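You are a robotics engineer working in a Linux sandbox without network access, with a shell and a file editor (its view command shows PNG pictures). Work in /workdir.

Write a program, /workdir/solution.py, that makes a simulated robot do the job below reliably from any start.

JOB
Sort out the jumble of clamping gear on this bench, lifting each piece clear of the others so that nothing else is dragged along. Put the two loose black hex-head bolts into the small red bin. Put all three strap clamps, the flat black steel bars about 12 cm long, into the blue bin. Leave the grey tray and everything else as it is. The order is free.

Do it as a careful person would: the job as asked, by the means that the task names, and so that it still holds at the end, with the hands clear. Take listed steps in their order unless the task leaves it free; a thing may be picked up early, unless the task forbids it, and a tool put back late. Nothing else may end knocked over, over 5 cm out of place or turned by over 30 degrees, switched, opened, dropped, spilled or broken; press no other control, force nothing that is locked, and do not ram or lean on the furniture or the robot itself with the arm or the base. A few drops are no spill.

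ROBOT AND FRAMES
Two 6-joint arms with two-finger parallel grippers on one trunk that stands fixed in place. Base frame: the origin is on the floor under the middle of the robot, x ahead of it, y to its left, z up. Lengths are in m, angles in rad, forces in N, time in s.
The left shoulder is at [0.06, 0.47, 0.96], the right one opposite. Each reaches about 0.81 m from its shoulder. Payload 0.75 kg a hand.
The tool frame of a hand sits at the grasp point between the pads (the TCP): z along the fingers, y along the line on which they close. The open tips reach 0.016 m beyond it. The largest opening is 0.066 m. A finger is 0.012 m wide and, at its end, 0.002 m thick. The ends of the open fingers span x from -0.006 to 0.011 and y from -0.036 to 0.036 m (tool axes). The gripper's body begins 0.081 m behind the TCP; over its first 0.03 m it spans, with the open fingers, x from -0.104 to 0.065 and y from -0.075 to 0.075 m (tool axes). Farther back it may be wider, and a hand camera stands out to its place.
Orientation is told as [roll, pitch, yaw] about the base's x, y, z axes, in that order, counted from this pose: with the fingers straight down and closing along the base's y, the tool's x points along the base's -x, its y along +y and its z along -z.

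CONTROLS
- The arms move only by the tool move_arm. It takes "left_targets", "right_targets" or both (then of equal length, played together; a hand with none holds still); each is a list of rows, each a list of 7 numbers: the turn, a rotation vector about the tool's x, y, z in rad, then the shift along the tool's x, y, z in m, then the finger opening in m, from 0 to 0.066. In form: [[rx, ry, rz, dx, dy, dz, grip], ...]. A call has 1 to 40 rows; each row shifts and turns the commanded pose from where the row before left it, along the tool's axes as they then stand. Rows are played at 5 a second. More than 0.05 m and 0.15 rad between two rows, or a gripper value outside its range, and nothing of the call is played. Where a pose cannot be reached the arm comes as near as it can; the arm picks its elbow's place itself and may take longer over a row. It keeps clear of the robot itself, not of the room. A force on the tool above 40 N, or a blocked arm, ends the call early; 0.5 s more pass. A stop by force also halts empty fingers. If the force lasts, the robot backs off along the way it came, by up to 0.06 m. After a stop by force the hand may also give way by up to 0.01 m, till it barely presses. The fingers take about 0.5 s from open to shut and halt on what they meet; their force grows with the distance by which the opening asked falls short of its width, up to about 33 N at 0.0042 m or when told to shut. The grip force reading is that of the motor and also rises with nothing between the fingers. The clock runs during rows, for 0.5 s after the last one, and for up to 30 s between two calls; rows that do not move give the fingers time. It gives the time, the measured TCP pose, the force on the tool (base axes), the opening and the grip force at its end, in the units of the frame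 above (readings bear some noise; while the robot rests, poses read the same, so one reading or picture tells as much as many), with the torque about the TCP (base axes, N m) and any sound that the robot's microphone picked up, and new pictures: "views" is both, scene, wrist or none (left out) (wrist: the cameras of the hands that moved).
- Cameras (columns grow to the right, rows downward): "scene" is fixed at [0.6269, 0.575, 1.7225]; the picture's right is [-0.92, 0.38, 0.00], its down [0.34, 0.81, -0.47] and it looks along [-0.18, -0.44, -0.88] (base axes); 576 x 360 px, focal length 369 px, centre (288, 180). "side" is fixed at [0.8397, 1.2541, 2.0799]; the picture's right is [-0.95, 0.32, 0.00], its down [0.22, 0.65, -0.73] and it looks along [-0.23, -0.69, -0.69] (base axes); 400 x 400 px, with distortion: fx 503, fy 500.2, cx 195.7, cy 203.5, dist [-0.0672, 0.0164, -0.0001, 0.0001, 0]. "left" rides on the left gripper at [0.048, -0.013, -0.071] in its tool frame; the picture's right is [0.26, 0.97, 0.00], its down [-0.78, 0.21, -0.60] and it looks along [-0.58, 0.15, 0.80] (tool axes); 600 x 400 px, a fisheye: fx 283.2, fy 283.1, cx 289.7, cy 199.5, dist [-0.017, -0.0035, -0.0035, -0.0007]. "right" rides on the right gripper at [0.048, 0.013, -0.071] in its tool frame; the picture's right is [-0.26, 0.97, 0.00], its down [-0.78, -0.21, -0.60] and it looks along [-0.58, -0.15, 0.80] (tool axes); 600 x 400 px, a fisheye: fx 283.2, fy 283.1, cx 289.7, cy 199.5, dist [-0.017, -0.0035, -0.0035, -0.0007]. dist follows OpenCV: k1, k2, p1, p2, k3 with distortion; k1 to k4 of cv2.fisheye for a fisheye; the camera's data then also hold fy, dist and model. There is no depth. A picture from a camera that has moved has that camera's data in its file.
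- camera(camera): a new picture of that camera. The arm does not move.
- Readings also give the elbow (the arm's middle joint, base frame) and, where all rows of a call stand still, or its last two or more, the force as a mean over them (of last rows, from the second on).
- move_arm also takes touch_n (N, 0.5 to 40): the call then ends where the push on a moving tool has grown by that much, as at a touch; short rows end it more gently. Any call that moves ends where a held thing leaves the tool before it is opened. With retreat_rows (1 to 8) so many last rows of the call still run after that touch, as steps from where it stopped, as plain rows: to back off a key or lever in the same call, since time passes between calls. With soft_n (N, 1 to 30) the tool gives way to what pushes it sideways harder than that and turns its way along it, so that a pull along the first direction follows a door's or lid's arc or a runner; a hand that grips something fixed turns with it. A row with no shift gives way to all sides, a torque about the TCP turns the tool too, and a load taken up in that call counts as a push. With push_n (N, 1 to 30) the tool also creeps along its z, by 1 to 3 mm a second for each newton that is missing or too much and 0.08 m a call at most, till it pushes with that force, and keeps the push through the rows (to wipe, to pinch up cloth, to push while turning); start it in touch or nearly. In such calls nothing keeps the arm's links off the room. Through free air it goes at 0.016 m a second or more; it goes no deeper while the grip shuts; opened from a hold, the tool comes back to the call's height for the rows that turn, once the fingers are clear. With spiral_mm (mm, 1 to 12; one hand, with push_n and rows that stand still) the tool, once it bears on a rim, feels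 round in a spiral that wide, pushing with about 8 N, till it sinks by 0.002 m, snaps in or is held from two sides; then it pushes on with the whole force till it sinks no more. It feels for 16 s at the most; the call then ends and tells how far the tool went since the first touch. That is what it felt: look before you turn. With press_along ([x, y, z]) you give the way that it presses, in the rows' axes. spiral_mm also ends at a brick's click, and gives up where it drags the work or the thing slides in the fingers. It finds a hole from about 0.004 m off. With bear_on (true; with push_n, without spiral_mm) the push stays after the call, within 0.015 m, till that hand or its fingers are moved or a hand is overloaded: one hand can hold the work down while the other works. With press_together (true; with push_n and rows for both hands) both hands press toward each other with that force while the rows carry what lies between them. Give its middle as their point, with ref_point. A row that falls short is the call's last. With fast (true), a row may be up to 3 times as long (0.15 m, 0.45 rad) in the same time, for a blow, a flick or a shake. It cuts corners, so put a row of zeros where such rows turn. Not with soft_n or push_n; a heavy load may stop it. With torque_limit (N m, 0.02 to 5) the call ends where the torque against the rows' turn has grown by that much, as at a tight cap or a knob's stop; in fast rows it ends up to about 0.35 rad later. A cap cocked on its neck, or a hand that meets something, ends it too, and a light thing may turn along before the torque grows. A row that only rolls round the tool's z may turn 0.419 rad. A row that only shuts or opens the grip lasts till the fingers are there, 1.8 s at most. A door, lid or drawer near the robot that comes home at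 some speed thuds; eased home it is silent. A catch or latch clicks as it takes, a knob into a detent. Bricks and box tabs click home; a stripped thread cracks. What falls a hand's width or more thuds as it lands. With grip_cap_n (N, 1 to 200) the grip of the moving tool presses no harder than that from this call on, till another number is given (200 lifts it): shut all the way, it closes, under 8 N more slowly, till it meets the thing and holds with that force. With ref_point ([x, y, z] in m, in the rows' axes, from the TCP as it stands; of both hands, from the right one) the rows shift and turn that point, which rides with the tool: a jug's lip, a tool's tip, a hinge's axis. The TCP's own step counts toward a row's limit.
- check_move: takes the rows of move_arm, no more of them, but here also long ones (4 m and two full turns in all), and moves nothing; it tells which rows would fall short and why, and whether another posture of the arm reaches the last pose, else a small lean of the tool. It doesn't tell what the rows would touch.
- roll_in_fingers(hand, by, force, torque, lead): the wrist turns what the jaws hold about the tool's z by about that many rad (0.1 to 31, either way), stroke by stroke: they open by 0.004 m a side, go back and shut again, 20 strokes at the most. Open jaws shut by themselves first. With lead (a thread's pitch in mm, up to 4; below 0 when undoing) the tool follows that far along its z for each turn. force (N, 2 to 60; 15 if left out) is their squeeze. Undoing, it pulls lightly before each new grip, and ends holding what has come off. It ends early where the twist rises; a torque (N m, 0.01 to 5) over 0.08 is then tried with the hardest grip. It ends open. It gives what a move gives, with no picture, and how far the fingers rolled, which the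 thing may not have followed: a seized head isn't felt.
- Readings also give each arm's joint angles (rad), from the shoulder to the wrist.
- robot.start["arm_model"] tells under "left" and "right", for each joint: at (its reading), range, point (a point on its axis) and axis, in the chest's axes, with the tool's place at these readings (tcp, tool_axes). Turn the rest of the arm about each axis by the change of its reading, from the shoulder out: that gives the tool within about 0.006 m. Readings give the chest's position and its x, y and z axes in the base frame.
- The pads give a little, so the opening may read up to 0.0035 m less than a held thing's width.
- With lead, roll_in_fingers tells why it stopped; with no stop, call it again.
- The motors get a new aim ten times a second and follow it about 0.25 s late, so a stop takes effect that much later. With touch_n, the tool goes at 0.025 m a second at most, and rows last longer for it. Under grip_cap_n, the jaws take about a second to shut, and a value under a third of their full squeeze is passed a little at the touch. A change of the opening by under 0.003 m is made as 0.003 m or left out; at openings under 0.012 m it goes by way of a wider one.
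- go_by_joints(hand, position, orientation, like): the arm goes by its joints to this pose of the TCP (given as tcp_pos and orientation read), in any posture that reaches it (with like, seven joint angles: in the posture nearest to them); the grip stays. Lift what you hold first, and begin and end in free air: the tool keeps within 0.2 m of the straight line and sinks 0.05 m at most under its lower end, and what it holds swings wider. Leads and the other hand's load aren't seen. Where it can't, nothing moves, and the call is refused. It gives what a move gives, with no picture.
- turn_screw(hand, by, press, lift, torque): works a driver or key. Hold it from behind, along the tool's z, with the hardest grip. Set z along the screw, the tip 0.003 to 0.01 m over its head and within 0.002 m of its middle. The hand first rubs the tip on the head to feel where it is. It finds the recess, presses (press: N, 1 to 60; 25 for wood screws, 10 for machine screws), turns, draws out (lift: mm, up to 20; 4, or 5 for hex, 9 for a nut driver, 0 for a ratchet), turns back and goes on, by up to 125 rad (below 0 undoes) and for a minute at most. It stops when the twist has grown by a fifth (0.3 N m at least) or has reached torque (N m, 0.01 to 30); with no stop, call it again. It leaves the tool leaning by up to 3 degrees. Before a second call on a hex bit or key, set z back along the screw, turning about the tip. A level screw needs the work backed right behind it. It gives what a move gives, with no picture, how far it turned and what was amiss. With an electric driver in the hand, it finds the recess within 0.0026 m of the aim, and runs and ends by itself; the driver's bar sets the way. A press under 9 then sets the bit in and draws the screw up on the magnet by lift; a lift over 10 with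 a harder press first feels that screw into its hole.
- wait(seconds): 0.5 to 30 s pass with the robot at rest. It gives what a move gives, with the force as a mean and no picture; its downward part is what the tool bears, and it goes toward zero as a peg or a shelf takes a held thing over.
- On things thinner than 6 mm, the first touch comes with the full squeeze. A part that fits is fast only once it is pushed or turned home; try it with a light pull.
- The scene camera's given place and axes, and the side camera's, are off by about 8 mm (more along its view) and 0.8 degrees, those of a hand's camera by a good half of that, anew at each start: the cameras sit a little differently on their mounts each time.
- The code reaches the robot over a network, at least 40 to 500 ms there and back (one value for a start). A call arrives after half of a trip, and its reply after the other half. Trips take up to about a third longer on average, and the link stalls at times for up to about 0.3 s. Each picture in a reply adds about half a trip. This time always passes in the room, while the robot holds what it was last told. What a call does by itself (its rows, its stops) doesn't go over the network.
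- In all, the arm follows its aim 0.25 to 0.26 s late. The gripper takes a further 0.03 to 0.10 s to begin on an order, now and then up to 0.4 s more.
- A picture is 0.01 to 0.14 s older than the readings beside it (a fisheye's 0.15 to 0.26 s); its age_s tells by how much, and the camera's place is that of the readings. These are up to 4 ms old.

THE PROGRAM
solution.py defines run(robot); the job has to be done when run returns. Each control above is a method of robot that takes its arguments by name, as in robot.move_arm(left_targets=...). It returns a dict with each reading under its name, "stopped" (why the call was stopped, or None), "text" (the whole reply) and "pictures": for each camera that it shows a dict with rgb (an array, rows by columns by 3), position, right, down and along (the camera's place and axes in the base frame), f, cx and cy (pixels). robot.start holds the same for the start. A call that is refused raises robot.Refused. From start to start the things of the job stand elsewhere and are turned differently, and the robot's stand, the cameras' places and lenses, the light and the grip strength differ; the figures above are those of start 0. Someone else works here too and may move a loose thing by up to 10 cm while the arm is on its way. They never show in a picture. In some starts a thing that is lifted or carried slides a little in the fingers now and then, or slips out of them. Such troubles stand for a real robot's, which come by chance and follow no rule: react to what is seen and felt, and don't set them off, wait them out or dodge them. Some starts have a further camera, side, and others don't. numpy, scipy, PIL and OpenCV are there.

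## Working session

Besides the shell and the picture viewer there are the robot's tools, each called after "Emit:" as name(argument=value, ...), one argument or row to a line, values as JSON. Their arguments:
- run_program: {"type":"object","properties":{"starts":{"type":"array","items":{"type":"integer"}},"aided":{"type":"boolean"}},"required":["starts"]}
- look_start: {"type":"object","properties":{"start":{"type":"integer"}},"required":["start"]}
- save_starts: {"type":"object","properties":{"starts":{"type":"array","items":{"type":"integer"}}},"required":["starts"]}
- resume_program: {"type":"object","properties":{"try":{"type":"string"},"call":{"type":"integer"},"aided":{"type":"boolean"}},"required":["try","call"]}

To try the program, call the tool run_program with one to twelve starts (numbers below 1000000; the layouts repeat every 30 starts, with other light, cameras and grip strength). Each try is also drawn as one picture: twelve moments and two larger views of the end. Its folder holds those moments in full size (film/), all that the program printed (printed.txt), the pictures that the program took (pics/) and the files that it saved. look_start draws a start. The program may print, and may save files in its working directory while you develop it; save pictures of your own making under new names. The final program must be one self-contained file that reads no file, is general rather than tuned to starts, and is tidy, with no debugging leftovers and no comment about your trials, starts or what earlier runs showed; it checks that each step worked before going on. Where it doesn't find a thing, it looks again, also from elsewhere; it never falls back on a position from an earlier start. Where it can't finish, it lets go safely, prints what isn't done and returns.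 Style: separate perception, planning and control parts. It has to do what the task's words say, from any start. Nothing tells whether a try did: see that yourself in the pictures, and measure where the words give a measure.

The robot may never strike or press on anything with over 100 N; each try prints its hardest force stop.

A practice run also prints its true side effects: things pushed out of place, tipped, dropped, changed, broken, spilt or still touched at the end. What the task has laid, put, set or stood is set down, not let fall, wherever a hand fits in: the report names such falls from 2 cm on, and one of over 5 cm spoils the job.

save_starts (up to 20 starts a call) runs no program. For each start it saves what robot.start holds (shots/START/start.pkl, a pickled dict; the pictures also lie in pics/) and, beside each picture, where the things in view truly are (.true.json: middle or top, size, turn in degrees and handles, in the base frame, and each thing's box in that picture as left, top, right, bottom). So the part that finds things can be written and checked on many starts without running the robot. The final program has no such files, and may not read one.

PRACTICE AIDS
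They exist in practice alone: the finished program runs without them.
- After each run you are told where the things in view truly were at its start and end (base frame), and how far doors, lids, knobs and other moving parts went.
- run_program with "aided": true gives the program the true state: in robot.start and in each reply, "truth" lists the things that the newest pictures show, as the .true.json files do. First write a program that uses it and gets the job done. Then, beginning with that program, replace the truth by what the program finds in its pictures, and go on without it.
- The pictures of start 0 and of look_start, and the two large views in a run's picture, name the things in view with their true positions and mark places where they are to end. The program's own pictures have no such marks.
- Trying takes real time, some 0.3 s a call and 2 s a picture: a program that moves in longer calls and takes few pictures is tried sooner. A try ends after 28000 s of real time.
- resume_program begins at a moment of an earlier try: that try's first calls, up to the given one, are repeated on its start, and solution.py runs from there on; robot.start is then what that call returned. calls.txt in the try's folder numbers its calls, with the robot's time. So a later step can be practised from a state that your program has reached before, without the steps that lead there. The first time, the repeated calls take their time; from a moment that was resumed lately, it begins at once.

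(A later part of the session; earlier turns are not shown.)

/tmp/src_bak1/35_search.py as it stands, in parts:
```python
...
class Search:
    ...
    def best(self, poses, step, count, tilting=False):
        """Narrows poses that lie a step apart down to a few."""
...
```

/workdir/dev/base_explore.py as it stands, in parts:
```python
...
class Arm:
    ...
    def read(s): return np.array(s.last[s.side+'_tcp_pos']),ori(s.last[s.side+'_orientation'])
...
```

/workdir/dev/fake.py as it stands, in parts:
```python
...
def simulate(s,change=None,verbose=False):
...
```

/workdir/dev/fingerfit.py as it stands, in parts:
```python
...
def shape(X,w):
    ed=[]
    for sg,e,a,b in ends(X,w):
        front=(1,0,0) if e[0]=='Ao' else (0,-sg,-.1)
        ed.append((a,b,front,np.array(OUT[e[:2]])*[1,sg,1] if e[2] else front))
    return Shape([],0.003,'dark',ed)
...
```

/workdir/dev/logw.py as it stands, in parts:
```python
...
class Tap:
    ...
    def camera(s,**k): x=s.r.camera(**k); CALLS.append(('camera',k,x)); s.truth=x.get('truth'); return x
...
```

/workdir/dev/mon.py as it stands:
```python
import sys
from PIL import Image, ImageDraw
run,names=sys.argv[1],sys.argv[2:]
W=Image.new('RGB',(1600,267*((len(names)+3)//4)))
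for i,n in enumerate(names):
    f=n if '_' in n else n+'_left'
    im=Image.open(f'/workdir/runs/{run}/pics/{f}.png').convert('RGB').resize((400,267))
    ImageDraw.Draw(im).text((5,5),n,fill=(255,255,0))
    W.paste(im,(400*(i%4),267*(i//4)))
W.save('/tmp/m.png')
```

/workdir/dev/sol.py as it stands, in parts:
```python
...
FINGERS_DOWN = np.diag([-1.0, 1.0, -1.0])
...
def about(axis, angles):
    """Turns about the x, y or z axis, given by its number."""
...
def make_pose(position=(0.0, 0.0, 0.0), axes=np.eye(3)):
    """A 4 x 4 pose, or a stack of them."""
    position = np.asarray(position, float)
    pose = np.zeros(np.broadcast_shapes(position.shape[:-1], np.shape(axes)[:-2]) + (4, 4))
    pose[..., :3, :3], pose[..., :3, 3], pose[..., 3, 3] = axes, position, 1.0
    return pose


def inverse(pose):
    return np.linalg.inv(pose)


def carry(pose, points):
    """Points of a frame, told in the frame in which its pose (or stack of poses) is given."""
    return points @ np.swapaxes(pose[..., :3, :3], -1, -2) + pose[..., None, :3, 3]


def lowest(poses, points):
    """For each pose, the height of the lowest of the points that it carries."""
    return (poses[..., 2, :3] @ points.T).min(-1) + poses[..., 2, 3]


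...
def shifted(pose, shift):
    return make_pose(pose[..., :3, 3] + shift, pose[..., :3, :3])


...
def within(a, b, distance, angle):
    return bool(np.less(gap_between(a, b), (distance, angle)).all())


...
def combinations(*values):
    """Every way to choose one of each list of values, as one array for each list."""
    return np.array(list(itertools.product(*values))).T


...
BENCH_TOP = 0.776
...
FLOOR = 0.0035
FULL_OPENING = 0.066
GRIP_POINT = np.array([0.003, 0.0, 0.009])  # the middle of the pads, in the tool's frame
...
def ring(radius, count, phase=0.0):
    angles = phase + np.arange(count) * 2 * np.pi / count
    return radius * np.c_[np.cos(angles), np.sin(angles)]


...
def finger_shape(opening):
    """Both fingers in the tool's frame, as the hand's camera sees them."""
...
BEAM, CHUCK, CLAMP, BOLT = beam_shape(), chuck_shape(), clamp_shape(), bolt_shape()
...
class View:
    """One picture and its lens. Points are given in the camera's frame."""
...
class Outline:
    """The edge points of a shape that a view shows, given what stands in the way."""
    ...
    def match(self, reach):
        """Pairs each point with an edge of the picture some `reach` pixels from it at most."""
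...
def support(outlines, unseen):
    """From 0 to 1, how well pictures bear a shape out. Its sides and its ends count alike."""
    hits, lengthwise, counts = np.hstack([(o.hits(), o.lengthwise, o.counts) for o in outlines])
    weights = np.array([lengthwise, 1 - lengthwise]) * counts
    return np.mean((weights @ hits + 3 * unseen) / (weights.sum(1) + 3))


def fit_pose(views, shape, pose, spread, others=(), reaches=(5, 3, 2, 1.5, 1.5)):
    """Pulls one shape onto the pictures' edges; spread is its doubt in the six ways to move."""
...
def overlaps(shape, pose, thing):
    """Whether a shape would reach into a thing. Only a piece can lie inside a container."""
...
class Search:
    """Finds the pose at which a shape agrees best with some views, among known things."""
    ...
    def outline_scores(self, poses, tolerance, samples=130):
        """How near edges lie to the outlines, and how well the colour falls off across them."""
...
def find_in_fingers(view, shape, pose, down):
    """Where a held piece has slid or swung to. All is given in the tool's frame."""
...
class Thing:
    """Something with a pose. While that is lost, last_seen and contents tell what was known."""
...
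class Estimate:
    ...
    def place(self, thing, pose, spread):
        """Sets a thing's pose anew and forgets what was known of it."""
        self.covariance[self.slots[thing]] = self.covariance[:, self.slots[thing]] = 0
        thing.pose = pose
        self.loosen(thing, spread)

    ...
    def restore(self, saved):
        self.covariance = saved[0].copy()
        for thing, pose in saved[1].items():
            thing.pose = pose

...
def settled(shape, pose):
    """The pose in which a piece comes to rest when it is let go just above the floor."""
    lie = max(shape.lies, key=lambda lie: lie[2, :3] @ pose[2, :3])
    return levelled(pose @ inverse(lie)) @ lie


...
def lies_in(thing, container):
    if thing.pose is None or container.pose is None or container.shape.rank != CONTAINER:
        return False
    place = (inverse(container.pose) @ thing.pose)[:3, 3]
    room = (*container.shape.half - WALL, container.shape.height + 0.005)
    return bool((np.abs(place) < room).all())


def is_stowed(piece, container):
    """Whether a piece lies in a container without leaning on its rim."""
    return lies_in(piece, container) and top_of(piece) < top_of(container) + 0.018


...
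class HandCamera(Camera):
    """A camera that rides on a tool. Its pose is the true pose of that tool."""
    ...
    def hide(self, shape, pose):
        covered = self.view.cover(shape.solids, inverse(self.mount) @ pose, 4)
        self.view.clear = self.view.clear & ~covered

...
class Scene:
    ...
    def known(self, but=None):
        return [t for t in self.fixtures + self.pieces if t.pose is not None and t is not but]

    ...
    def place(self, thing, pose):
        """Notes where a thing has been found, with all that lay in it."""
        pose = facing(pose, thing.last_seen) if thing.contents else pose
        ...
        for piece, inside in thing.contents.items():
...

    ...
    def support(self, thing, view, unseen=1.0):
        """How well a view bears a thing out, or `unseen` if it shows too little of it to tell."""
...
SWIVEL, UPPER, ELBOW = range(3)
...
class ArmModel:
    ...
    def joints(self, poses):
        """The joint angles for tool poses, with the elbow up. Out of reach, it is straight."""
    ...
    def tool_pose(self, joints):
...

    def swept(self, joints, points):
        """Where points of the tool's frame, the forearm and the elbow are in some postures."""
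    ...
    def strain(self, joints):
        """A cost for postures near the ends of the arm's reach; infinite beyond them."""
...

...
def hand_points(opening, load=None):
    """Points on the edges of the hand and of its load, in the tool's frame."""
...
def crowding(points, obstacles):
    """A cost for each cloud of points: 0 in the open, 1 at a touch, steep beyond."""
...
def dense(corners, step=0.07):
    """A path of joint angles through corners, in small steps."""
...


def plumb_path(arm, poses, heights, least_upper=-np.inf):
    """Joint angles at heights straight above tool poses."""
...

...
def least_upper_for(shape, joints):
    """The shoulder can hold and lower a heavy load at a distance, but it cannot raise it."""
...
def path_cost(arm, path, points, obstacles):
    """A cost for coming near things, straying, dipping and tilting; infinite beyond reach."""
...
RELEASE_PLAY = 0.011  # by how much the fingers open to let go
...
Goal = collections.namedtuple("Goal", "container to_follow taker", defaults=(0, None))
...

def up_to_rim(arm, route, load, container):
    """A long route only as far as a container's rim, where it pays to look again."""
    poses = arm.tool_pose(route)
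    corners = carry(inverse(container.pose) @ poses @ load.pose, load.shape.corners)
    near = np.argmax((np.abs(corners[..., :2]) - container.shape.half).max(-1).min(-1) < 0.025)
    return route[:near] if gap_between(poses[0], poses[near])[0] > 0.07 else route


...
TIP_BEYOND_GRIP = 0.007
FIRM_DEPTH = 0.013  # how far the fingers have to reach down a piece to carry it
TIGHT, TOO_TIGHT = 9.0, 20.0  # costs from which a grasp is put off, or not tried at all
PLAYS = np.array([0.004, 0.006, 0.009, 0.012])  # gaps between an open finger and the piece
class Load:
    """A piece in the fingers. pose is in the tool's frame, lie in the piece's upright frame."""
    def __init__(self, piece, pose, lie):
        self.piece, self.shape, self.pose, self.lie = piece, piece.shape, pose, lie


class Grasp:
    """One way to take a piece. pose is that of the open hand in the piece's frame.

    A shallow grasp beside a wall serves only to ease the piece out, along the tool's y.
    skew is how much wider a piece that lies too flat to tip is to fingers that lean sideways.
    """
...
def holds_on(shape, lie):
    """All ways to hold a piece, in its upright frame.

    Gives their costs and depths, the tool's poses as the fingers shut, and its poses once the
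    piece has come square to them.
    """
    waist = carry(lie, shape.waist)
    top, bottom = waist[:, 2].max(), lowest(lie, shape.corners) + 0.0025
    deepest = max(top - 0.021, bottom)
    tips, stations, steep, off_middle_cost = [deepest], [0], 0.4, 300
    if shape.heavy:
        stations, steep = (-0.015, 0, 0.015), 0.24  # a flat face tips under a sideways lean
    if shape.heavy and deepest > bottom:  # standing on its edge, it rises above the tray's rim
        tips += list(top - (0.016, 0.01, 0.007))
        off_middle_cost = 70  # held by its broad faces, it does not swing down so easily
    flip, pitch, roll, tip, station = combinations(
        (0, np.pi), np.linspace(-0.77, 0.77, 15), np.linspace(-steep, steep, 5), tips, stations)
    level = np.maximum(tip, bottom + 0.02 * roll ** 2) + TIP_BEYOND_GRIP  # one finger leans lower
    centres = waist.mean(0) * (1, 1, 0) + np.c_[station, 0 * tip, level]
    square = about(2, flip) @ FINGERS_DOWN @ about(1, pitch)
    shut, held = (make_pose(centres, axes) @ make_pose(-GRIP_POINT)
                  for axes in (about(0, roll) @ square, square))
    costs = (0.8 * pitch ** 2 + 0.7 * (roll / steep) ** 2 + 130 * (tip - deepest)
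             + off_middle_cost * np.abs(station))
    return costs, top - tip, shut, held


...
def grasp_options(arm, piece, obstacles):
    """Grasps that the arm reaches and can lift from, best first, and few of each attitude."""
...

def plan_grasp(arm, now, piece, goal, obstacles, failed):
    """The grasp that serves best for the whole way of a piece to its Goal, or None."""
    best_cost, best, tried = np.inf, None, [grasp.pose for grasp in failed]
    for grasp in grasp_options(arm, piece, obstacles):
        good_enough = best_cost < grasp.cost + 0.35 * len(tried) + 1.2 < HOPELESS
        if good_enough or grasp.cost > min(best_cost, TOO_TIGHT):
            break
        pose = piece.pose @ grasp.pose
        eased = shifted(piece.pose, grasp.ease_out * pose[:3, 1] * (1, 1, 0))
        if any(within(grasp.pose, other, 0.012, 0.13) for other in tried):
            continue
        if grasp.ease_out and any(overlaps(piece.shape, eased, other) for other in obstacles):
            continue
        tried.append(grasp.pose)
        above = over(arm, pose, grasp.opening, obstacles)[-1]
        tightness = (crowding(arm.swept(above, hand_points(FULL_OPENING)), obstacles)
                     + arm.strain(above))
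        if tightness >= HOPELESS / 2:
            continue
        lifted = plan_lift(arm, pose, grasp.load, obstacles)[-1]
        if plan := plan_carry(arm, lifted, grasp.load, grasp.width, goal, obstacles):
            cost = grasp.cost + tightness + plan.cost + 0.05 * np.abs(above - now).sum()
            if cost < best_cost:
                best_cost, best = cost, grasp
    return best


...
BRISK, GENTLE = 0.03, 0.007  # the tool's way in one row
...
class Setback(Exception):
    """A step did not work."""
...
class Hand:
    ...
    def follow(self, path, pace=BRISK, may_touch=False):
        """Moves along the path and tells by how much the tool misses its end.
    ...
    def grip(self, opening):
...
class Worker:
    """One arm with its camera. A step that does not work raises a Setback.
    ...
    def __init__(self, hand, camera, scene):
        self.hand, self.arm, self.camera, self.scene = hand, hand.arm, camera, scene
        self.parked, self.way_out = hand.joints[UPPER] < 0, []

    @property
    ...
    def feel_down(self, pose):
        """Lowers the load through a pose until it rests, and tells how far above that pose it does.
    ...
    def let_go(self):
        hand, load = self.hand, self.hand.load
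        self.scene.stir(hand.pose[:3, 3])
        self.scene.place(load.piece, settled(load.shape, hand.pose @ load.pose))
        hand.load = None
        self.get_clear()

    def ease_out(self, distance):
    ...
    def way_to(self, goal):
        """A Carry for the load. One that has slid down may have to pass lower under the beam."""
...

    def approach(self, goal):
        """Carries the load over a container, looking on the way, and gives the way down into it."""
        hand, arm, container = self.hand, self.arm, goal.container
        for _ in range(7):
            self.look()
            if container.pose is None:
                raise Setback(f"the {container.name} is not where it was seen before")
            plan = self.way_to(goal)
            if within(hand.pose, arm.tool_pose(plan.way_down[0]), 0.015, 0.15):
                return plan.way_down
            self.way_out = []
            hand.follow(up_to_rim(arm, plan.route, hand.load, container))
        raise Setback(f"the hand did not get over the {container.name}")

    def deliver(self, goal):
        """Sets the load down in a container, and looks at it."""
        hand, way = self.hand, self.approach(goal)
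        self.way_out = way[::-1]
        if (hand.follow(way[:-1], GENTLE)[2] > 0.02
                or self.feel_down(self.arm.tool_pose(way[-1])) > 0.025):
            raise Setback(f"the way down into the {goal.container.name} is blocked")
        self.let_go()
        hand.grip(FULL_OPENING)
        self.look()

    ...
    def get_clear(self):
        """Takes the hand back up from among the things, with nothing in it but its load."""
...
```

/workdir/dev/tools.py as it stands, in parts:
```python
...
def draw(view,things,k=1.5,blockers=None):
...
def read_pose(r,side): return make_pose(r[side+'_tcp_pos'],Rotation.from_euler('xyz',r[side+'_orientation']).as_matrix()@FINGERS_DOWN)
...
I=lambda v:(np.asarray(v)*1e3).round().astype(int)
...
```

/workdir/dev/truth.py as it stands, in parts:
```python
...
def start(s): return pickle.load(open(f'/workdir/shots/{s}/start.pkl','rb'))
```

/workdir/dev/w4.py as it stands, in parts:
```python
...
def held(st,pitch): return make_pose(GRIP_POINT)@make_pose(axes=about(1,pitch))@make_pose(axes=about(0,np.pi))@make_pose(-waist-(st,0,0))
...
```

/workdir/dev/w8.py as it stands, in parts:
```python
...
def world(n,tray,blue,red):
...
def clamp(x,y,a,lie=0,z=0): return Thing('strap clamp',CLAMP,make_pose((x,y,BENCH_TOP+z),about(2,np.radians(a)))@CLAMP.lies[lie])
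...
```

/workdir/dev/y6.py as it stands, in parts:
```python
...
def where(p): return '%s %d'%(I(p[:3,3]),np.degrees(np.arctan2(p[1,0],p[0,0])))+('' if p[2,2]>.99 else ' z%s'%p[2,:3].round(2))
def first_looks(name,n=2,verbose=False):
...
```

```bash
cd /workdir
python3 - <<'P'
import re
def sub(f,a,b):
    s=open(f).read(); assert s.count(a)==1,(f,a,s.count(a)); open(f,'w').write(s.replace(a,b))
g='src/68_grasp.py'
sub(g,'''TIGHT, TOO_TIGHT =''','''LOOSE_DEPTH = 0.008  # a heavy piece that has slid so far is about to fall
TIGHT, TOO_TIGHT =''')
sub(g,'''        self.piece, self.shape, self.pose, self.lie = piece, piece.shape, pose, lie
''','''        self.piece, self.shape, self.pose, self.lie = piece, piece.shape, pose, lie

    @property
    def is_loose(self):
        top = carry(self.lie, self.shape.waist)[:, 2].max()
        tip = (self.lie @ inverse(self.pose) @ make_pose(GRIP_POINT))[2, 3] - TIP_BEYOND_GRIP
        return self.shape.heavy and top - tip < LOOSE_DEPTH
''')
sub(g,'''def plan_grasp(arm, now''','''def plan_set_aside(arm, start, load, width, goal, obstacles):
    """The way straight down, if it is free and ends outside the Goal where a firm grasp fits."""
    pose = arm.tool_pose(start)
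    height = lowest(pose @ load.pose, load.shape.corners) - BENCH_TOP - FLOOR
    way = plumb_path(arm, pose, np.linspace(0, -height, 7), least_upper_for(load.shape, start))
    points = hand_points(width + RELEASE_PLAY, load)
    tightness = arm.strain(way) + crowding(arm.swept(dense(way), points), obstacles).max()
    rest = settled(load.shape, arm.tool_pose(way[-1]) @ load.pose)
    piece = Thing(load.piece.name, load.shape, rest)
    if tightness.max() > TIGHT / 2 or lies_in(piece, goal.container):
        return None
    grasp = next(grasp_options(arm, piece, obstacles), None)
    return way if grasp and grasp.cost < TIGHT and not grasp.ease_out else None


def plan_grasp(arm, now''')
w='src/80_worker.py'
sub(w,'''        self.parked, self.way_out = hand.joints[UPPER] < 0, []
''','''        self.parked, self.way_out, self.regripped = hand.joints[UPPER] < 0, [], set()
''')
sub(w,'''        self.scene.place(load.piece, settled(load.shape, hand.pose @ load.pose))
        hand.load = None
        self.get_clear()
''','''        held = hand.pose @ load.pose
        rest = settled(load.shape, held)
        if held[2, 3] > rest[2, 3] + 0.03:  # it stands on another piece
            rest[2, 3] = held[2, 3]
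        self.scene.place(load.piece, rest)
        hand.load = None
        self.get_clear()

    def set_down(self, way):
        self.way_out = way[::-1]
        if (self.hand.follow(way[:-1], GENTLE)[2] > 0.02
                or self.feel_down(self.arm.tool_pose(way[-1])) > 0.025):
            raise Setback(f"the way down for the {self.hand.load.piece.name} is blocked")
        self.let_go()
''')
sub(w,'''    def approach(self, goal):''','''    def guard_load(self, goal):
        """Once for each piece, sets down a load that is sliding out, to take it up anew."""
        hand, load = self.hand, self.hand.load
        if load.is_loose and load.piece not in self.regripped:
            obstacles = self.scene.obstacles()
            way = plan_set_aside(self.arm, hand.joints, load, hand.width, goal, obstacles)
            if way is not None:
                self.regripped.add(load.piece)
                self.set_down(way)
                raise Setback(f"the {load.piece.name} was sliding out, and has been set down")

    def approach(self, goal):''')
sub(w,'''            plan = self.way_to(goal)
''','''            self.guard_load(goal)
            plan = self.way_to(goal)
''')
sub(w,'''        hand, way = self.hand, self.approach(goal)
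        self.way_out = way[::-1]
        if (hand.follow(way[:-1], GENTLE)[2] > 0.02
                or self.feel_down(self.arm.tool_pose(way[-1])) > 0.025):
            raise Setback(f"the way down into the {goal.container.name} is blocked")
        self.let_go()
        hand.grip(FULL_OPENING)
''','''        self.set_down(self.approach(goal))
        self.hand.grip(FULL_OPENING)
''')
P
dev/build.sh dev/sol.py; cd dev; export OMP_NUM_THREADS=1
cat > v3.py <<'P'
"""harness: a clamp slides 14 mm before the second look of its first carry"""
import fake
from fake import *
PSA=sol.plan_set_aside
def loose(job,w,rng,info):
    h=w.hand
    if h.load and h.load.shape.heavy:
        n=info.setdefault(('n',h.load.piece),[0]); n[0]+=1
        if n[0]==2:
            h.load.pose=shifted(h.load.pose,-.0145*h.pose[2,:3])
            T=job.scene.tray.pose[:3,3]
            def psa(*a):
                t0=time.time(); r=PSA(*a); c=carry(h.pose@h.load.pose,CLAMP.points)[:,:2]-T[:2]
                near=min(np.linalg.norm(c-p,axis=1).min() for p in [(-.01,.40),(.21,-.2)])
                if n[0]==2: info['change']=info.get('change','')+' [%s %s holder %d %.1fs]'%('DOWN' if r is not None else 'no',I(c.mean(0)).tolist(),1e3*near,time.time()-t0)
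                return r
            sol.plan_set_aside=psa
fake.LOOK=loose
for s in map(int,sys.argv[1:]): simulate(s,jitter)
P
time (echo 0 8 3 11 22 29 20 14 | timeout 420 xargs -n1 -P2 python3 v3.py 2>&1 | cut -c1-420)
```

```text
8 tray 14  chuck 50 beam 21,26 q3 0.40 bin -3 pc 6 lean 0.86 tilt 0.26  5>11 1>7 4 3 2>5 2>3 2>3  [no [232, 163] holder 294 0.0s] 32s
0 tray 13  chuck 50 beam 22,23 q3 0.55 bin 1 pc 4 lean 0.75 tilt 0.13  1>4 0>3 3 0>3 2>3 2>3  [no [98, 113] holder 240 0.0s] [no [92, 127] holder 226 0.0s] [no [72, 125] holder 266 0.0s] 49s
11 tray 13  chuck 50 beam 24,27 q3 0.55 bin 1 pc 4 lean 0.42 tilt 0.20  0>4 0>3 0>3 3 0>2 0>2 2>3 2>3  [no [77, 161] holder 189 0.0s] [DOWN [76, 177] holder 179 0.4s] [DOWN [90, 176] holder 233 0.3s] 38s Setback: the strap clamp was sliding out, 
3 tray 14  chuck 50 beam 12,22 q3 0.55 bin 1 pc 9 lean 0.41 tilt 0.13  0>4 0>3 3 0>4 2>4 2>3  [no [70, 129] holder 215 0.0s] [no [96, 117] holder 237 0.2s] [no [32, 150] holder 218 0.0s] 75s
22 tray 13 ['e14@71'] chuck 50 beam 15,22 q3 0.55 bin 1 pc 8 lean 0.69 tilt 0.00  0>4 0>3 3 0>4 2>3 2>3  [no [61, 157] holder 186 0.0s] [no [101, 121] holder 235 0.3s] [no [39, 153] holder 218 0.0s] 93s
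20 tray 13  chuck 50 beam 28,25 q3 0.55 bin 1 pc 8 lean 0.41 tilt 0.13  1>4 0>3 3 0>3 2>3 2>3  [no [66, 82] holder 257 0.0s] [no [34, 108] holder 229 0.0s] [no [61, 129] holder 269 0.0s] 38s
29 tray 12 ['L16@69'] chuck 50 beam 15,23 q3 0.49 bin 1 pc 1 lean 1.68 tilt 0.26  1>9 1>5 4 1>10 2>2 2>3  [no [74, -19] holder 172 0.0s] [no [83, 88] holder 254 0.0s] [no [113, 40] holder 228 0.0s] 134s
14 tray 13 ['L15@70'] chuck 50 beam 26,15 q3 0.63 bin 1 pc 11 lean 0.37 tilt 0.17  0>3 0>3 3 0>2 2>3 2>4  [no [26, 73] holder 261 0.0s] [no [51, 87] holder 253 0.0s] [no [50, 126] holder 266 0.0s] 35s
real	4m19.724s
user	7m58.738s
sys	0m13.277s
```

```bash
cd /workdir; grep -n "def overlaps" -A12 src/35_search.py; grep -n "def shifted" -A6 src/10_geometry.py;  grep -n "margin" src/10_geometry.py; grep -n "def lowest" -A5 src/*.py; cat dev/logw.py | head -80
```

```text
46:def overlaps(shape, pose, thing):
47-    """Whether a shape would reach into a thing. Only a piece can lie inside a container."""
48-    pose = inverse(thing.pose) @ pose
49-    if shape.rank == PIECE:
50-        inner = np.linspace(0, shape.corners - 0.004 * np.sign(shape.corners), 25).reshape(-1, 3)
51-        return thing.shape.distance(carry(pose, inner), 0.001).min() < 0
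52-    return (shape.rank == thing.shape.rank
53-            and thing.shape.envelope.distance(carry(pose, shape.points)).min() < -0.015)
54-
55-
56-class Search:
57-    """Finds the pose at which a shape agrees best with some views, among known things."""
58-
65:def shifted(pose, shift):
66-    return make_pose(pose[..., :3, 3] + shift, pose[..., :3, :3])
67-
68-
69-def twist_between(a, b):
70-    return np.r_[b[:3, 3] - a[:3, 3], turn_vector(b[:3, :3] @ a[:3, :3].T)]
71-
137:    A hand has to stay out of the shape's bulk, and likes to keep its margin from it.
160:        self.bulk, self.margin = self, 0.008
src/10_geometry.py:54:def lowest(poses, points):
src/10_geometry.py-55-    """For each pose, the height of the lowest of the points that it carries."""
src/10_geometry.py-56-    return (poses[..., 2, :3] @ points.T).min(-1) + poses[..., 2, 3]
src/10_geometry.py-57-
src/10_geometry.py-58-
src/10_geometry.py-59-def nudged(pose, twist):
import pickle,time,traceback
LOG=[]; CALLS=[]; OUT=open('out.txt','w'); JOB=[]
def P(*a): print(*a,file=OUT,flush=True)
I=lambda v:(np.asarray(v)*1e3).round().astype(int)
class Tap:
    def __init__(s,r): s.r=r; s.start=r.start; s.Refused=r.Refused; CALLS.append(('start',None,r.start)); s.truth=r.start.get('truth')
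    def camera(s,**k): x=s.r.camera(**k); CALLS.append(('camera',k,x)); s.truth=x.get('truth'); return x
    def move_arm(s,**k): x=s.r.move_arm(**k); CALLS.append(('move',k,x)); return x
_f=Hand.follow
def follow(s,path,pace=BRISK,may_touch=False):
    q0=s.joints
    try: m=_f(s,path,pace,may_touch)
    except Setback as e: P('  STOP',len(CALLS)-1,e,s.joints.round(2),'dq',I(path[-1]-q0)); raise
    P('   ',s.side[0],'c%d t%.0f'%(len(CALLS)-1,s.t),'q',I(s.joints[:3]),'e',I(s.joints-path[-1]),'mm',I(m),'F',s.F,'w',s.width); return m
Hand.follow=follow
_t=Hand.take_readings
def tr(s,r): _t(s,r); s.F=round(np.linalg.norm(r[s.side+'_contact_force'])); s.t=r['t']
Hand.take_readings=tr
def short(sc,t): return (t.name[:4] if t in sc.fixtures else t.name[0]+str(sc.pieces.index(t)))
def where(p): return '%s %d'%(I(p[:3,3]),np.degrees(np.arctan2(p[1,0],p[0,0])))+('' if p[2,2]>.99 else ' z%s'%p[2,:3].round(2))
_l=Worker.look
def look(s):
    h=s.hand; sc=s.scene; before=h.load and h.load.pose; t0=time.time(); prior=[t.pose for t in sc.fixtures+sc.pieces]; cov=sc.estimate.covariance.copy(); off=s.camera.offset; last=s.camera.reading
    _l(s); v=s.camera.view
    P('  look',len(LOG),'c%d'%(len(CALLS)-1),I(h.pose[:3,3]),I(s.arm.offset),' '.join('%s:%.2f'%(short(sc,t),x) for t in sc.known() for x in [sc.support(t,v)] if x<1),'%.1fs'%(time.time()-t0))
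    LOG.append(dict(call=len(CALLS)-1,pose=h.pose,mount=s.camera.mount,width=h.width,reading=h.reading,side=h.side,load=h.load and (h.load.piece.name,h.load.pose),load0=before,things=[(t.name,t.pose) for t in sc.known()],prior=prior,cov=cov,off=off,last=last))
Worker.look=look
def wrap(cls,name,show):
    f=getattr(cls,name)
    def g(s,*a,**k):
        m=show(s,*a,**k)
        if m is not None: P(name.upper(),m)
        try: return f(s,*a,**k)
        except Setback as e:
            if cls is Job: P('SETBACK',e)
            raise
    setattr(cls,name,g)
for n in ('survey','unload','seek','pick','recover','withdraw'): wrap(Job,n,lambda s,*a,**k:None)
wrap(Scene,'lose',lambda s,t:short(s,t))
wrap(Scene,'place',lambda s,t,p:None if getattr(s,'quiet',0) else short(s,t)+' '+where(p))
wrap(Worker,'take',lambda s,p,g:'%s %s cost %.1f %s lean %s'%(short(s.scene,p),where(p.pose),g.cost,I([g.opening,g.depth,g.ease_out]),(p.pose@g.pose)[2,:2].round(2)))
wrap(Worker,'deliver',lambda s,g:g.container.name)
wrap(Worker,'face',lambda s,sp,e:I(sp.mean(0)))
_fp=Scene.follow_push
def fp(s,c,cam,u):
    p=c.pose; a=s.support(c,cam.view); r=_fp(s,c,cam,u)
    if r is not u: P('PUSHED',c.name,I((c.pose-p)[:2,3]),'%.2f -> %.2f'%(a,s.support(c,cam.view)))
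    return r
Scene.follow_push=fp
_ff=Scene.find_fixtures
def ff(s):
    s.quiet=1; t0=time.time(); _ff(s); s.quiet=0; P('FIXTURES',[t.pose is not None and where(t.pose) for t in s.fixtures],'%.0fs'%(time.time()-t0))
Scene.find_fixtures=ff
_c=Search.candidates
def cand(s,spots,*a,**k):
    f=_c(s,spots,*a,**k)
    if not getattr(JOB[0].scene,'quiet',0): P('      cand',len(s.views),'; '.join('%.2f %s'%(a,where(p)) for a,p in f[:4]))
    return f
Search.candidates=cand
_pc=plan_carry
def plan_carry(arm,start,load,*a,**k):
    r=_pc(arm,start,load,*a,**k)
    if JOB[0].active.hand.load: P('      carry',k.get('duck'),r and '%.1f to %s'%(r[0],where(arm.tool_pose(r[2][-1])@load.pose)))
    return r
def run(robot):
    t0=time.time()
    try: JOB.append(Job(Tap(robot))); (main(JOB[0]) if 'main' in globals() else JOB[0].run())
    except Exception as e: P(traceback.format_exc()); print(traceback.format_exc()[-300:])
    finally: P('END %.0fs real %.0fs cpu'%(time.time()-t0,time.process_time())); pickle.dump((LOG,CALLS),open('log.pkl','wb'))
```

```bash
cd /workdir; python3 - <<'P'
s=open('src/68_grasp.py').read()
a=s.index('def plan_set_aside'); b=s.index('def plan_grasp(arm, now')
s=s[:a]+'''def plan_set_aside(arm, start, load, width, goal, obstacles):
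    """A short way down to a free place outside the Goal, where a firm grasp fits; or None."""
    held, shape = arm.tool_pose(start) @ load.pose, load.shape
    shifts = np.vstack([(0, 0), ring(0.03, 8), ring(0.06, 12)]) @ np.eye(2, 3)
    rests = shifted(settled(shape, held), shifts)
    heights = np.linspace(held[2, 3] - rests[0, 2, 3], 0, 7)
    ways = plumb_path(arm, rests @ inverse(load.pose), heights, least_upper_for(shape, start))
    points = hand_points(width + RELEASE_PLAY, load)
    costs = (crowding(arm.swept(ways[:, 1:], points), obstacles).max(-1)
             + 10 * np.linalg.norm(shifts, axis=1) + 0.3 * arm.strain(ways).max(-1))
    for i in np.argsort(costs)[:4]:
        piece = Thing(load.piece.name, shape, rests[i])
        if (costs[i] < 2.5 and not lies_in(piece, goal.container)
                and not any(overlaps(shape, piece.pose, other) for other in obstacles)
                and path_cost(arm, dense([start, *ways[i]]), points, obstacles) < TIGHT / 2):
            grasp = next(grasp_options(arm, piece, obstacles), None)
            if grasp and grasp.cost < TIGHT and not grasp.ease_out:
                return ways[i]
    return None


'''+s[b:]
open('src/68_grasp.py','w').write(s)
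P
dev/build.sh dev/sol.py; cd dev; export OMP_NUM_THREADS=1
sed -i "s/c=carry(h.pose@h.load.pose,CLAMP.points)/c=carry((h.pose if r is None else h.arm.tool_pose(r[-1]))@h.load.pose,CLAMP.points)/" v3.py
time (echo 0 8 3 11 20 14 | timeout 330 xargs -n1 -P2 python3 v3.py 2>&1 | cut -c1-420)
```

```text
8 tray 14  chuck 50 beam 21,26 q3 0.40 bin -3 pc 6 lean 0.86 tilt 0.26  5>11 1>7 4 3 2>5 2>3 2>3  [no [232, 163] holder 294 0.0s] 30s
3 tray 12  chuck 50 beam 12,22 q3 0.57 bin 1 pc 7 lean 0.61 tilt 0.51  0>4 0>4 3>3 0>3 3 0>5 2>4 2>3  [DOWN [25, 194] holder 142 0.3s] [DOWN [117, 138] holder 226 0.3s] [no [64, 127] holder 225 0.0s] 165s Setback: the strap clamp was sliding out, 
0 tray 12  chuck 50 beam 14,23 q3 0.55 bin -2 pc 7 lean 0.87 tilt 0.24  1>4 0>3 0>3 4 6 7 6>3 4 0>4 2>3 2>3  [DOWN [126, 115] holder 251 0.2s] [DOWN [47, 193] holder 148 0.3s] 201s Setback: the strap clamp was sliding out, 
11 tray 13  chuck 50 beam 23,27 q3 0.55 bin 1 pc 2 lean 0.49 tilt 0.41  0>4 0>3 0>4 0>3 3 0>3 0>3 2>3 2>3  [DOWN [62, 200] holder 148 0.4s] [DOWN [126, 180] holder 206 0.3s] [DOWN [69, 186] holder 207 0.3s] 52s Setback: the strap clamp was sliding out, 
20 tray 13  chuck 50 beam 10,25 q3 0.55 bin 1 pc 7 lean 0.41 tilt 0.13  1>4 4>6 0>3 3 0>3 2>3 2>3  [DOWN [65, 25] holder 213 0.1s] [no [75, 106] holder 242 0.0s] [no [61, 129] holder 269 0.0s] 72s Setback: the strap clamp was sliding out, 
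real	5m30.013s
user	8m19.315s
sys	0m15.388s
```

```bash
cd /workdir; python3 - <<'P'
s=open('src/68_grasp.py').read()
a=s.index('def plan_set_aside'); b=s.index('def plan_grasp(arm, now')
s=s[:a]+s[b:]
open('src/68_grasp.py','w').write(s)
s=open('src/66_place.py').read()
b=s.index('def up_to_rim')
s=s[:b]+'''def plan_set_aside(arm, start, load, goal, obstacles):
    """A short way down to a place outside the Goal with room for the wide open hand, or None."""
    held, points = arm.tool_pose(start) @ load.pose, hand_points(FULL_OPENING, load)
    for shift in np.vstack([(0, 0), ring(0.03, 8)]):
        piece = Thing(load.piece.name, load.shape, shifted(settled(load.shape, held), (*shift, 0)))
        heights = np.linspace((held - piece.pose)[2, 3], 0, 7)
        way = plumb_path(arm, piece.pose @ inverse(load.pose), heights,
                         least_upper_for(load.shape, start))
        if (within(arm.tool_pose(way[-1]) @ load.pose, piece.pose, 0.005, 0.15)
                and arm.strain(way).max() < 1 and not lies_in(piece, goal.container)
                and crowding(arm.swept(dense([start, *way]), points), obstacles).max() < 0.8):
            return way
    return None


'''+s[b:]
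open('src/66_place.py','w').write(s)
s=open('src/80_worker.py').read()
a='''            obstacles = self.scene.obstacles()
            way = plan_set_aside(self.arm, hand.joints, load, hand.width, goal, obstacles)
'''
assert a in s
s=s.replace(a,'''            way = plan_set_aside(self.arm, hand.joints, load, goal, self.scene.obstacles())
''')
open('src/80_worker.py','w').write(s)
P
dev/build.sh dev/sol.py; cd dev; export OMP_NUM_THREADS=1
grep -n "def within" -A4 ../src/10_geometry.py; grep -n "def gap_between" -A5 ../src/10_geometry.py
cat ../runs/075_start395/calls.txt | sed -n 66,90p | tr '\n' '|'; ls ../runs/075_start395/pics | grep png | tr '\n' ' '
time (echo 11 0 20 14| timeout 200 xargs -n1 -P2 python3 v3.py 2>&1 | cut -c1-420)
```

```text
79:def within(a, b, distance, angle):
80-    return bool(np.less(gap_between(a, b), (distance, angle)).all())
81-
82-
83-def box(xs, ys, zs):
73:def gap_between(a, b):
74-    """Distance and angle from one pose to another."""
75-    twist = twist_between(a, b)
76-    return np.linalg.norm(twist[:3]), np.linalg.norm(twist[3:])
77-
78-
66 294.4 s move_arm|67 295.6 s move_arm|68 296.7 s move_arm|69 298.2 s move_arm|70 299.8 s move_arm|71 331.7 s move_arm|72 332.0 s camera|73 334.5 s move_arm|74 334.7 s camera|75 337.6 s move_arm|76 339.1 s move_arm|77 341.7 s move_arm|78 341.9 s camera|79 354.0 s move_arm|80 361.7 s move_arm|81 361.9 s camera|82 367.6 s move_arm|83 368.9 s move_arm|84 380.2 s move_arm|85 380.4 s camera|86 385.0 s move_arm|87 385.2 s camera|88 392.0 s move_arm|89 399.6 s move_arm|90 399.9 s camera|000_left.png 000_right.png 000_scene.png 000_side.png 008_right.png 011_right.png 016_left.png 018_left.png 023_left.png 026_left.png 028_left.png 040_left.png 043_left.png 045_left.png 050_left.png 052_left.png 055_left.png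 067_left.png 071_left.png 074_left.png 076_left.png 090_left.png 092_left.png 096_left.png 100_left.png 105_left.png 107_left.png 110_right.png 113_right.png 117_right.png 119_right.png 121_right.png 132_right.png 134_right.png 136_right.png 144_right.png 146_right.png 149_right.png 151_right.png 155_right.png 157_right.png 159_right.png 170_right.png 11 tray 13  chuck 50 beam 25,27 q3 0.55 bin 1 pc 4 lean 0.42 tilt 0.12  0>4 0>3 0>3 3 0>2 0>2 2>3 2>3  [no [77, 161] holder 189 0.0s] [DOWN [93, 202] holder 171 0.0s] [DOWN [86, 179] holder 230 0.0s] 40s Setback: the strap clamp was sliding out, 
0 tray 10  chuck 50 beam 22,23 q3 0.52 bin -3 pc 0 lean 0.75 tilt 0.15  1>4 0>3 2>4 3 0>3 2>3 2>3 2>3  [no [98, 113] holder 240 0.0s] [no [92, 127] holder 226 0.0s] [DOWN [48, 149] holder 240 0.0s] 63s Setback: the strap clamp was sliding out, 
20 tray 13  chuck 50 beam 28,25 q3 0.55 bin 1 pc 8 lean 0.41 tilt 0.13  1>4 0>3 3 0>3 2>3 2>3  [no [66, 82] holder 257 0.0s] [no [34, 108] holder 229 0.0s] [no [61, 129] holder 269 0.0s] 46s
14 tray 13 ['L15@70'] chuck 50 beam 26,15 q3 0.63 bin 1 pc 11 lean 0.37 tilt 0.17  0>3 0>3 3 0>2 2>3 2>4  [no [26, 73] holder 261 0.0s] [no [51, 87] holder 253 0.0s] [no [50, 126] holder 266 0.0s] 49s
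real	1m55.254s
user	3m6.906s
sys	0m6.045s
```

```bash
cd /workdir/dev; export OMP_NUM_THREADS=1; cat > v4.py <<'P'
from y6 import *
D='/workdir/runs/075_start395/pics/'
def pic(f): p=json.load(open(D+f+'.json')); p['rgb']=np.array(Image.open(D+f+'.png').convert('RGB')); return p
NOM={s:inverse(read_pose(start(0),s))@View(start(0)['pictures'][s]).pose for s in ('left','right')}
st=dict(start(5)); st['pictures']={c:pic('000_'+c) for c in ('scene','side','left','right')}
for s in NOM:
    p=View(st['pictures'][s]).pose@inverse(NOM[s]); st[s+'_tcp_pos']=p[:3,3]; st[s+'_orientation']=Rotation.from_matrix(p[:3,:3]@FINGERS_DOWN).as_euler('xyz')
p0=st['pictures']['left']; cam=HandCamera('left',p0,View(p0).pose@inverse(NOM['left']),.0659)
def view(f):
    p=pic(f+'_left'); r=View(p).pose@inverse(NOM['left']); cam.view=View(p); cam.hide(finger_shape(.0198),np.eye(4)); cam.view.pose=cam.mount; return cam.view,r
v,r=view('096'); waist=CLAMP.waist.mean(0); best=[]
for flip in (0,np.pi):
    s,dp,sw=combinations(np.linspace(-.02,.02,15),np.linspace(-.012,.02,11),np.linspace(-1.,1.,41))
    base=make_pose(axes=about(0,np.pi)@about(2,flip))@make_pose(-waist)
    poses=make_pose(GRIP_POINT)@make_pose(axes=about(1,sw))@make_pose(np.c_[s,0*s,dp])@base
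    sc=Search([v],CLAMP,poses[0][:3,3],[]).outline_scores(poses,.001,260)[0]
    for i in np.argsort(-sc)[:24:4]:
        fit=fit_pose([v],CLAMP,poses[i],(0.003,0.001,0.003,0.02,0.04,0.02),reaches=(4,2,1.5))
        best.append((support([Outline(v,CLAMP,fit).match(1.5)],.3),fit))
best.sort(key=lambda b:-b[0]); pose=best[0][1]
g=lambda p:I(carry(inverse(p),GRIP_POINT[None])[0])
print([('%.2f'%b[0],g(b[1])) for b in best[:4]])
v,r=view('100'); p2=find_in_fingers(v,CLAMP,pose,-r[2,:3]); L=Load(Thing('c',CLAMP),p2,np.eye(4)); print(g(p2),L.is_loose,(r@p2)[2,:3].round(2),I((r@p2)[:3,3]))
import w8
arms,t,b,obs=w8.world(5,(.305,.04),(.598,.275,-86),(.348,-.196,114)); C=[w8.clamp(.622,.273,113),w8.clamp(.586,.268,107)]
arm=arms['left']; way=plan_set_aside(arm,arm.joints(r),L,Goal(b),obs+C); print(way is not None and where(arm.tool_pose(way[-1])@p2))
pickle.dump(dict(st=st,load=pose,tray=t.pose,blue=b.pose,red=obs[2].pose,beam=obs[3].pose,clamps=[c.pose for c in C]),open('v4.pkl','wb'))
P
python3 v4.py; python3 mon.py 075_start395 092 096 100 105
```

```text
[('0.76', array([3, 0, 6])), ('0.70', array([0, 0, 6])), ('0.64', array([8, 0, 6])), ('0.62', array([0, 0, 3]))]
[ 2  0 25] True [-0.19 -0.43  0.88] [424 328 885]
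False
```

View /tmp/m.png

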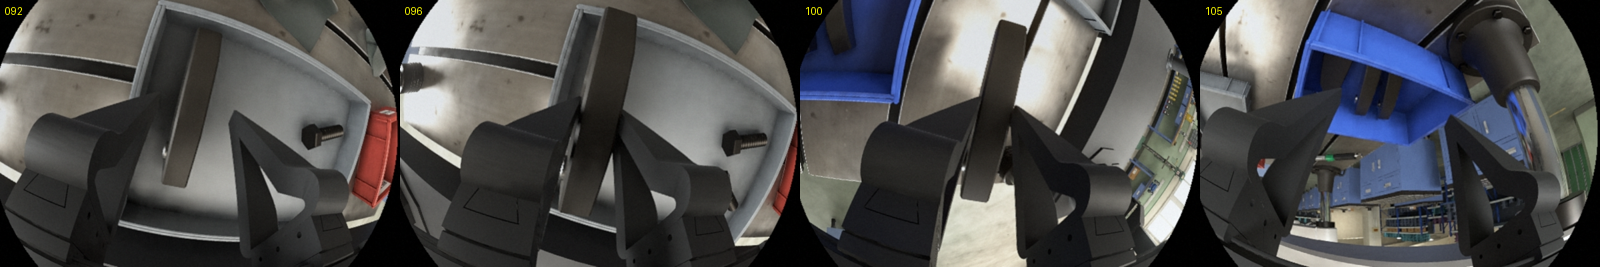

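```bash
cd /workdir; cp dev/src_075/*.py src/; python3 - <<'P'
def sub(f,a,b):
    s=open(f).read(); assert s.count(a)==1,(f,a,s.count(a)); open(f,'w').write(s.replace(a,b))
sub('src/80_worker.py','''        self.scene.place(load.piece, settled(load.shape, hand.pose @ load.pose))
''','''        held = hand.pose @ load.pose
        rest = settled(load.shape, held)
        if held[2, 3] > rest[2, 3] + 0.03:  # it stands on another piece
            rest[2, 3] = held[2, 3]
        self.scene.place(load.piece, rest)
''')
P
dev/build.sh dev/sol.py; cd dev; export OMP_NUM_THREADS=1
cat > v5.py <<'P'
"""harness with another grip depth: v5.py depth:start"""
import fake,inspect
from fake import *
d,s=sys.argv[1].split(':')
if d!='21':
    src=inspect.getsource(sol.holds_on).replace('top - 0.021','top - 0.0'+d).replace('(0.016, 0.01, 0.007)','(0.018, 0.01, 0.007)').replace('130 * (tip','100 * (tip')
    exec(src,sol.__dict__)
_t=Worker.take; D=[]
def take(w,p,g):
    if p.shape.heavy: D.append(int(round(1e3*g.depth)))
    _t(w,p,g)
Worker.take=take
print(d,end=' '); job=simulate(int(s),None); print('      ',d,s,D,[int(1e3*c.pose[2,3]) for c in job.scene.clamps])
P
time (echo 21:17 26:17 21:5 26:5 21:29 26:29 21:8 26:8 | timeout 560 xargs -n1 -P2 python3 v5.py 2>&1 | cut -c1-320)
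```

```text
21 17 tray 13 ['e9@76'] chuck 50 beam 12,25 q3 0.62 bin -2 pc 0 lean 0.49 tilt 0.26  0>8 0>9 4 0>10 2>3 2>3  162s
       21 17 [21, 21, 10, 21] [796, 796, 796]
26 17 tray 13 ['L12@46', 'e14@71', 'L17@29', 'e14@47', 'L20@57', 'e9@76'] chuck 50 beam 9,25 q3 0.62 bin -3 pc 4 lean 0.82 tilt 0.13  0>8 0>9 4 0>10 2>3 2>3  177s
       26 17 [26, 26, 7, 26] [796, 796, 796]
21 5 tray 14  chuck 20 beam 9,25 q3 1.14 bin -2 pc 4 lean 1.08 tilt 0.13  1>12 1>11 4 1>11 2>3 2>3  171s
       21 5 [21, 21, 7, 21] [796, 796, 796]
26 5 tray 14 ['L14@71'] chuck 20 beam 12,25 q3 1.13 bin -3 pc 10 lean 1.08 tilt 0.13  1>15 0>9 4 1>12 2>3 2>3  190s
       26 5 [26, 26, 7, 26] [796, 796, 796]
21 29 tray 14 ['L20@65', 'L18@52', 'e10@75'] chuck 50 beam 14,27 q3 0.55 bin -1 pc 1 lean 1.00 tilt 0.13  1>9 1>8 4 0>7 2>2 2>3  124s
       21 29 [21, 21, 7, 21] [796, 796, 796]
21 8 tray 13 ['L14@10'] chuck 50 beam 27,25 q3 0.46 bin 0 pc 0 lean 0.78 tilt 0.16  3>8 1>7 4 1>5 2>3 2>3  34s
       21 8 [21, 21, 10, 21] [796, 796, 796]
26 29 tray 14  chuck 50 beam -2,27 q3 0.52 bin 1 pc 0 lean 0.77 tilt 0.26  2>10 0>9 4 2>9 2>2 2>3  156s
       26 29 [26, 26, 7, 18] [796, 796, 796]
26 8 tray 14  chuck 50 beam 24,25 q3 0.52 bin -3 pc 0 lean 0.64 tilt 0.19  4>8 2>7 4 2>5 2>3 2>3  36s
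       26 8 [18, 18, 7, 18] [796, 796, 796]
real	8m54.794s
user	15m52.904s
sys	0m40.735s
```

```bash
cd /workdir; diff -r src dev/src_075; cd dev; export OMP_NUM_THREADS=1; cat > v6.py <<'P'
from y6 import *
import w8
job,w,look,fs=first_looks('076_start317',2); sc=job.scene
for c,p in zip(sc.clamps,[(.645,.191,-52),(.676,.22,-36)]): sc.place(c,w8.clamp(*p).pose)
look('060_left'); print('bin',where(sc.blue_bin.pose),[c.pose is not None and where(c.pose) for c in sc.clamps])
saved=sc.estimate.saved(); off=w.camera.reading
for z in (0,.036,.039,.042):
    sc.estimate.restore(saved); w.camera.reading=off; sc.recent=[]
    sc.place(sc.clamps[2],w8.clamp(.648,.194,149,0,z).pose)
    look('109_left'); print(z,[c.pose is not None and (where(c.pose),round(sc.support(c,w.camera.view,0.0),2),is_stowed(c,sc.blue_bin)) for c in sc.clamps],flush=True)
P
timeout 280 python3 v6.py
```

```text
diff -r src/80_worker.py dev/src_075/80_worker.py
131,135c131
<         held = hand.pose @ load.pose
<         rest = settled(load.shape, held)
<         if held[2, 3] > rest[2, 3] + 0.03:  # it stands on another piece
<             rest[2, 3] = held[2, 3]
<         self.scene.place(load.piece, rest)
---
>         self.scene.place(load.piece, settled(load.shape, hand.pose @ load.pose))
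bin [687 190 776] 136 ['[644 182 797] -52', '[676 212 797] -36', False]
0 [('[644 182 797] -52', np.float64(0.58), np.True_), ('[676 212 797] -35', np.float64(0.65), np.True_), False]
0.036 [('[644 182 797] -52', np.float64(0.58), np.True_), ('[676 212 797] -35', np.float64(0.64), np.True_), False]
0.039 [('[644 182 797] -52', np.float64(0.58), np.True_), ('[676 212 797] -35', np.float64(0.64), np.True_), False]
0.042 [('[644 182 797] -52', np.float64(0.58), np.True_), ('[676 212 797] -35', np.float64(0.64), np.True_), False]
```

```bash
cd /workdir/dev; export OMP_NUM_THREADS=1; python3 - <<'P'
s=open('v6.py').read().replace('w8.clamp(.648,.194,149,0,z)','w8.clamp(.647,.186,149,0,z)')
s=s.replace("    look('109_left'); print","    c=sc.clamps[2]; p=c.pose\n    look('109_left'); v=w.camera.view; print('   as placed %.2f'%support([Outline(v,CLAMP,p).match(1.5)],.65),'fit',where(fit_pose([v],CLAMP,p,(.004,.004,.004,.03,.03,.05)))); print")
s+="cv2.imwrite('/tmp/m.png',draw(w.camera.view,sc.known()+[Thing('c',CLAMP,p)],2))\n"
open('v6.py','w').write(s)
P
timeout 280 python3 v6.py
```

```text
bin [687 190 776] 136 ['[644 182 797] -52', '[676 212 797] -36', False]
   as placed 0.32 fit [647 186 797] 148
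0 [('[644 182 797] -52', np.float64(0.58), np.True_), ('[676 212 797] -35', np.float64(0.64), np.True_), False]
   as placed 0.59 fit [647 186 831] 149
0.036 [('[644 182 797] -52', np.float64(0.71), np.True_), ('[676 212 797] -35', np.float64(0.64), np.True_), ('[646 186 832] 149', np.float64(0.63), np.True_)]
   as placed 0.51 fit [646 186 834] 149
0.039 [('[645 182 797] -52', np.float64(0.72), np.True_), ('[676 212 797] -35', np.float64(0.65), np.True_), ('[646 187 835] 149', np.float64(0.7), np.True_)]
   as placed 0.46 fit [645 187 836] 149
0.042 [('[644 182 797] -52', 0.0, np.True_), ('[676 212 797] -35', np.float64(0.65), np.True_), ('[646 186 838] 149', np.float64(0.53), np.True_)]
```

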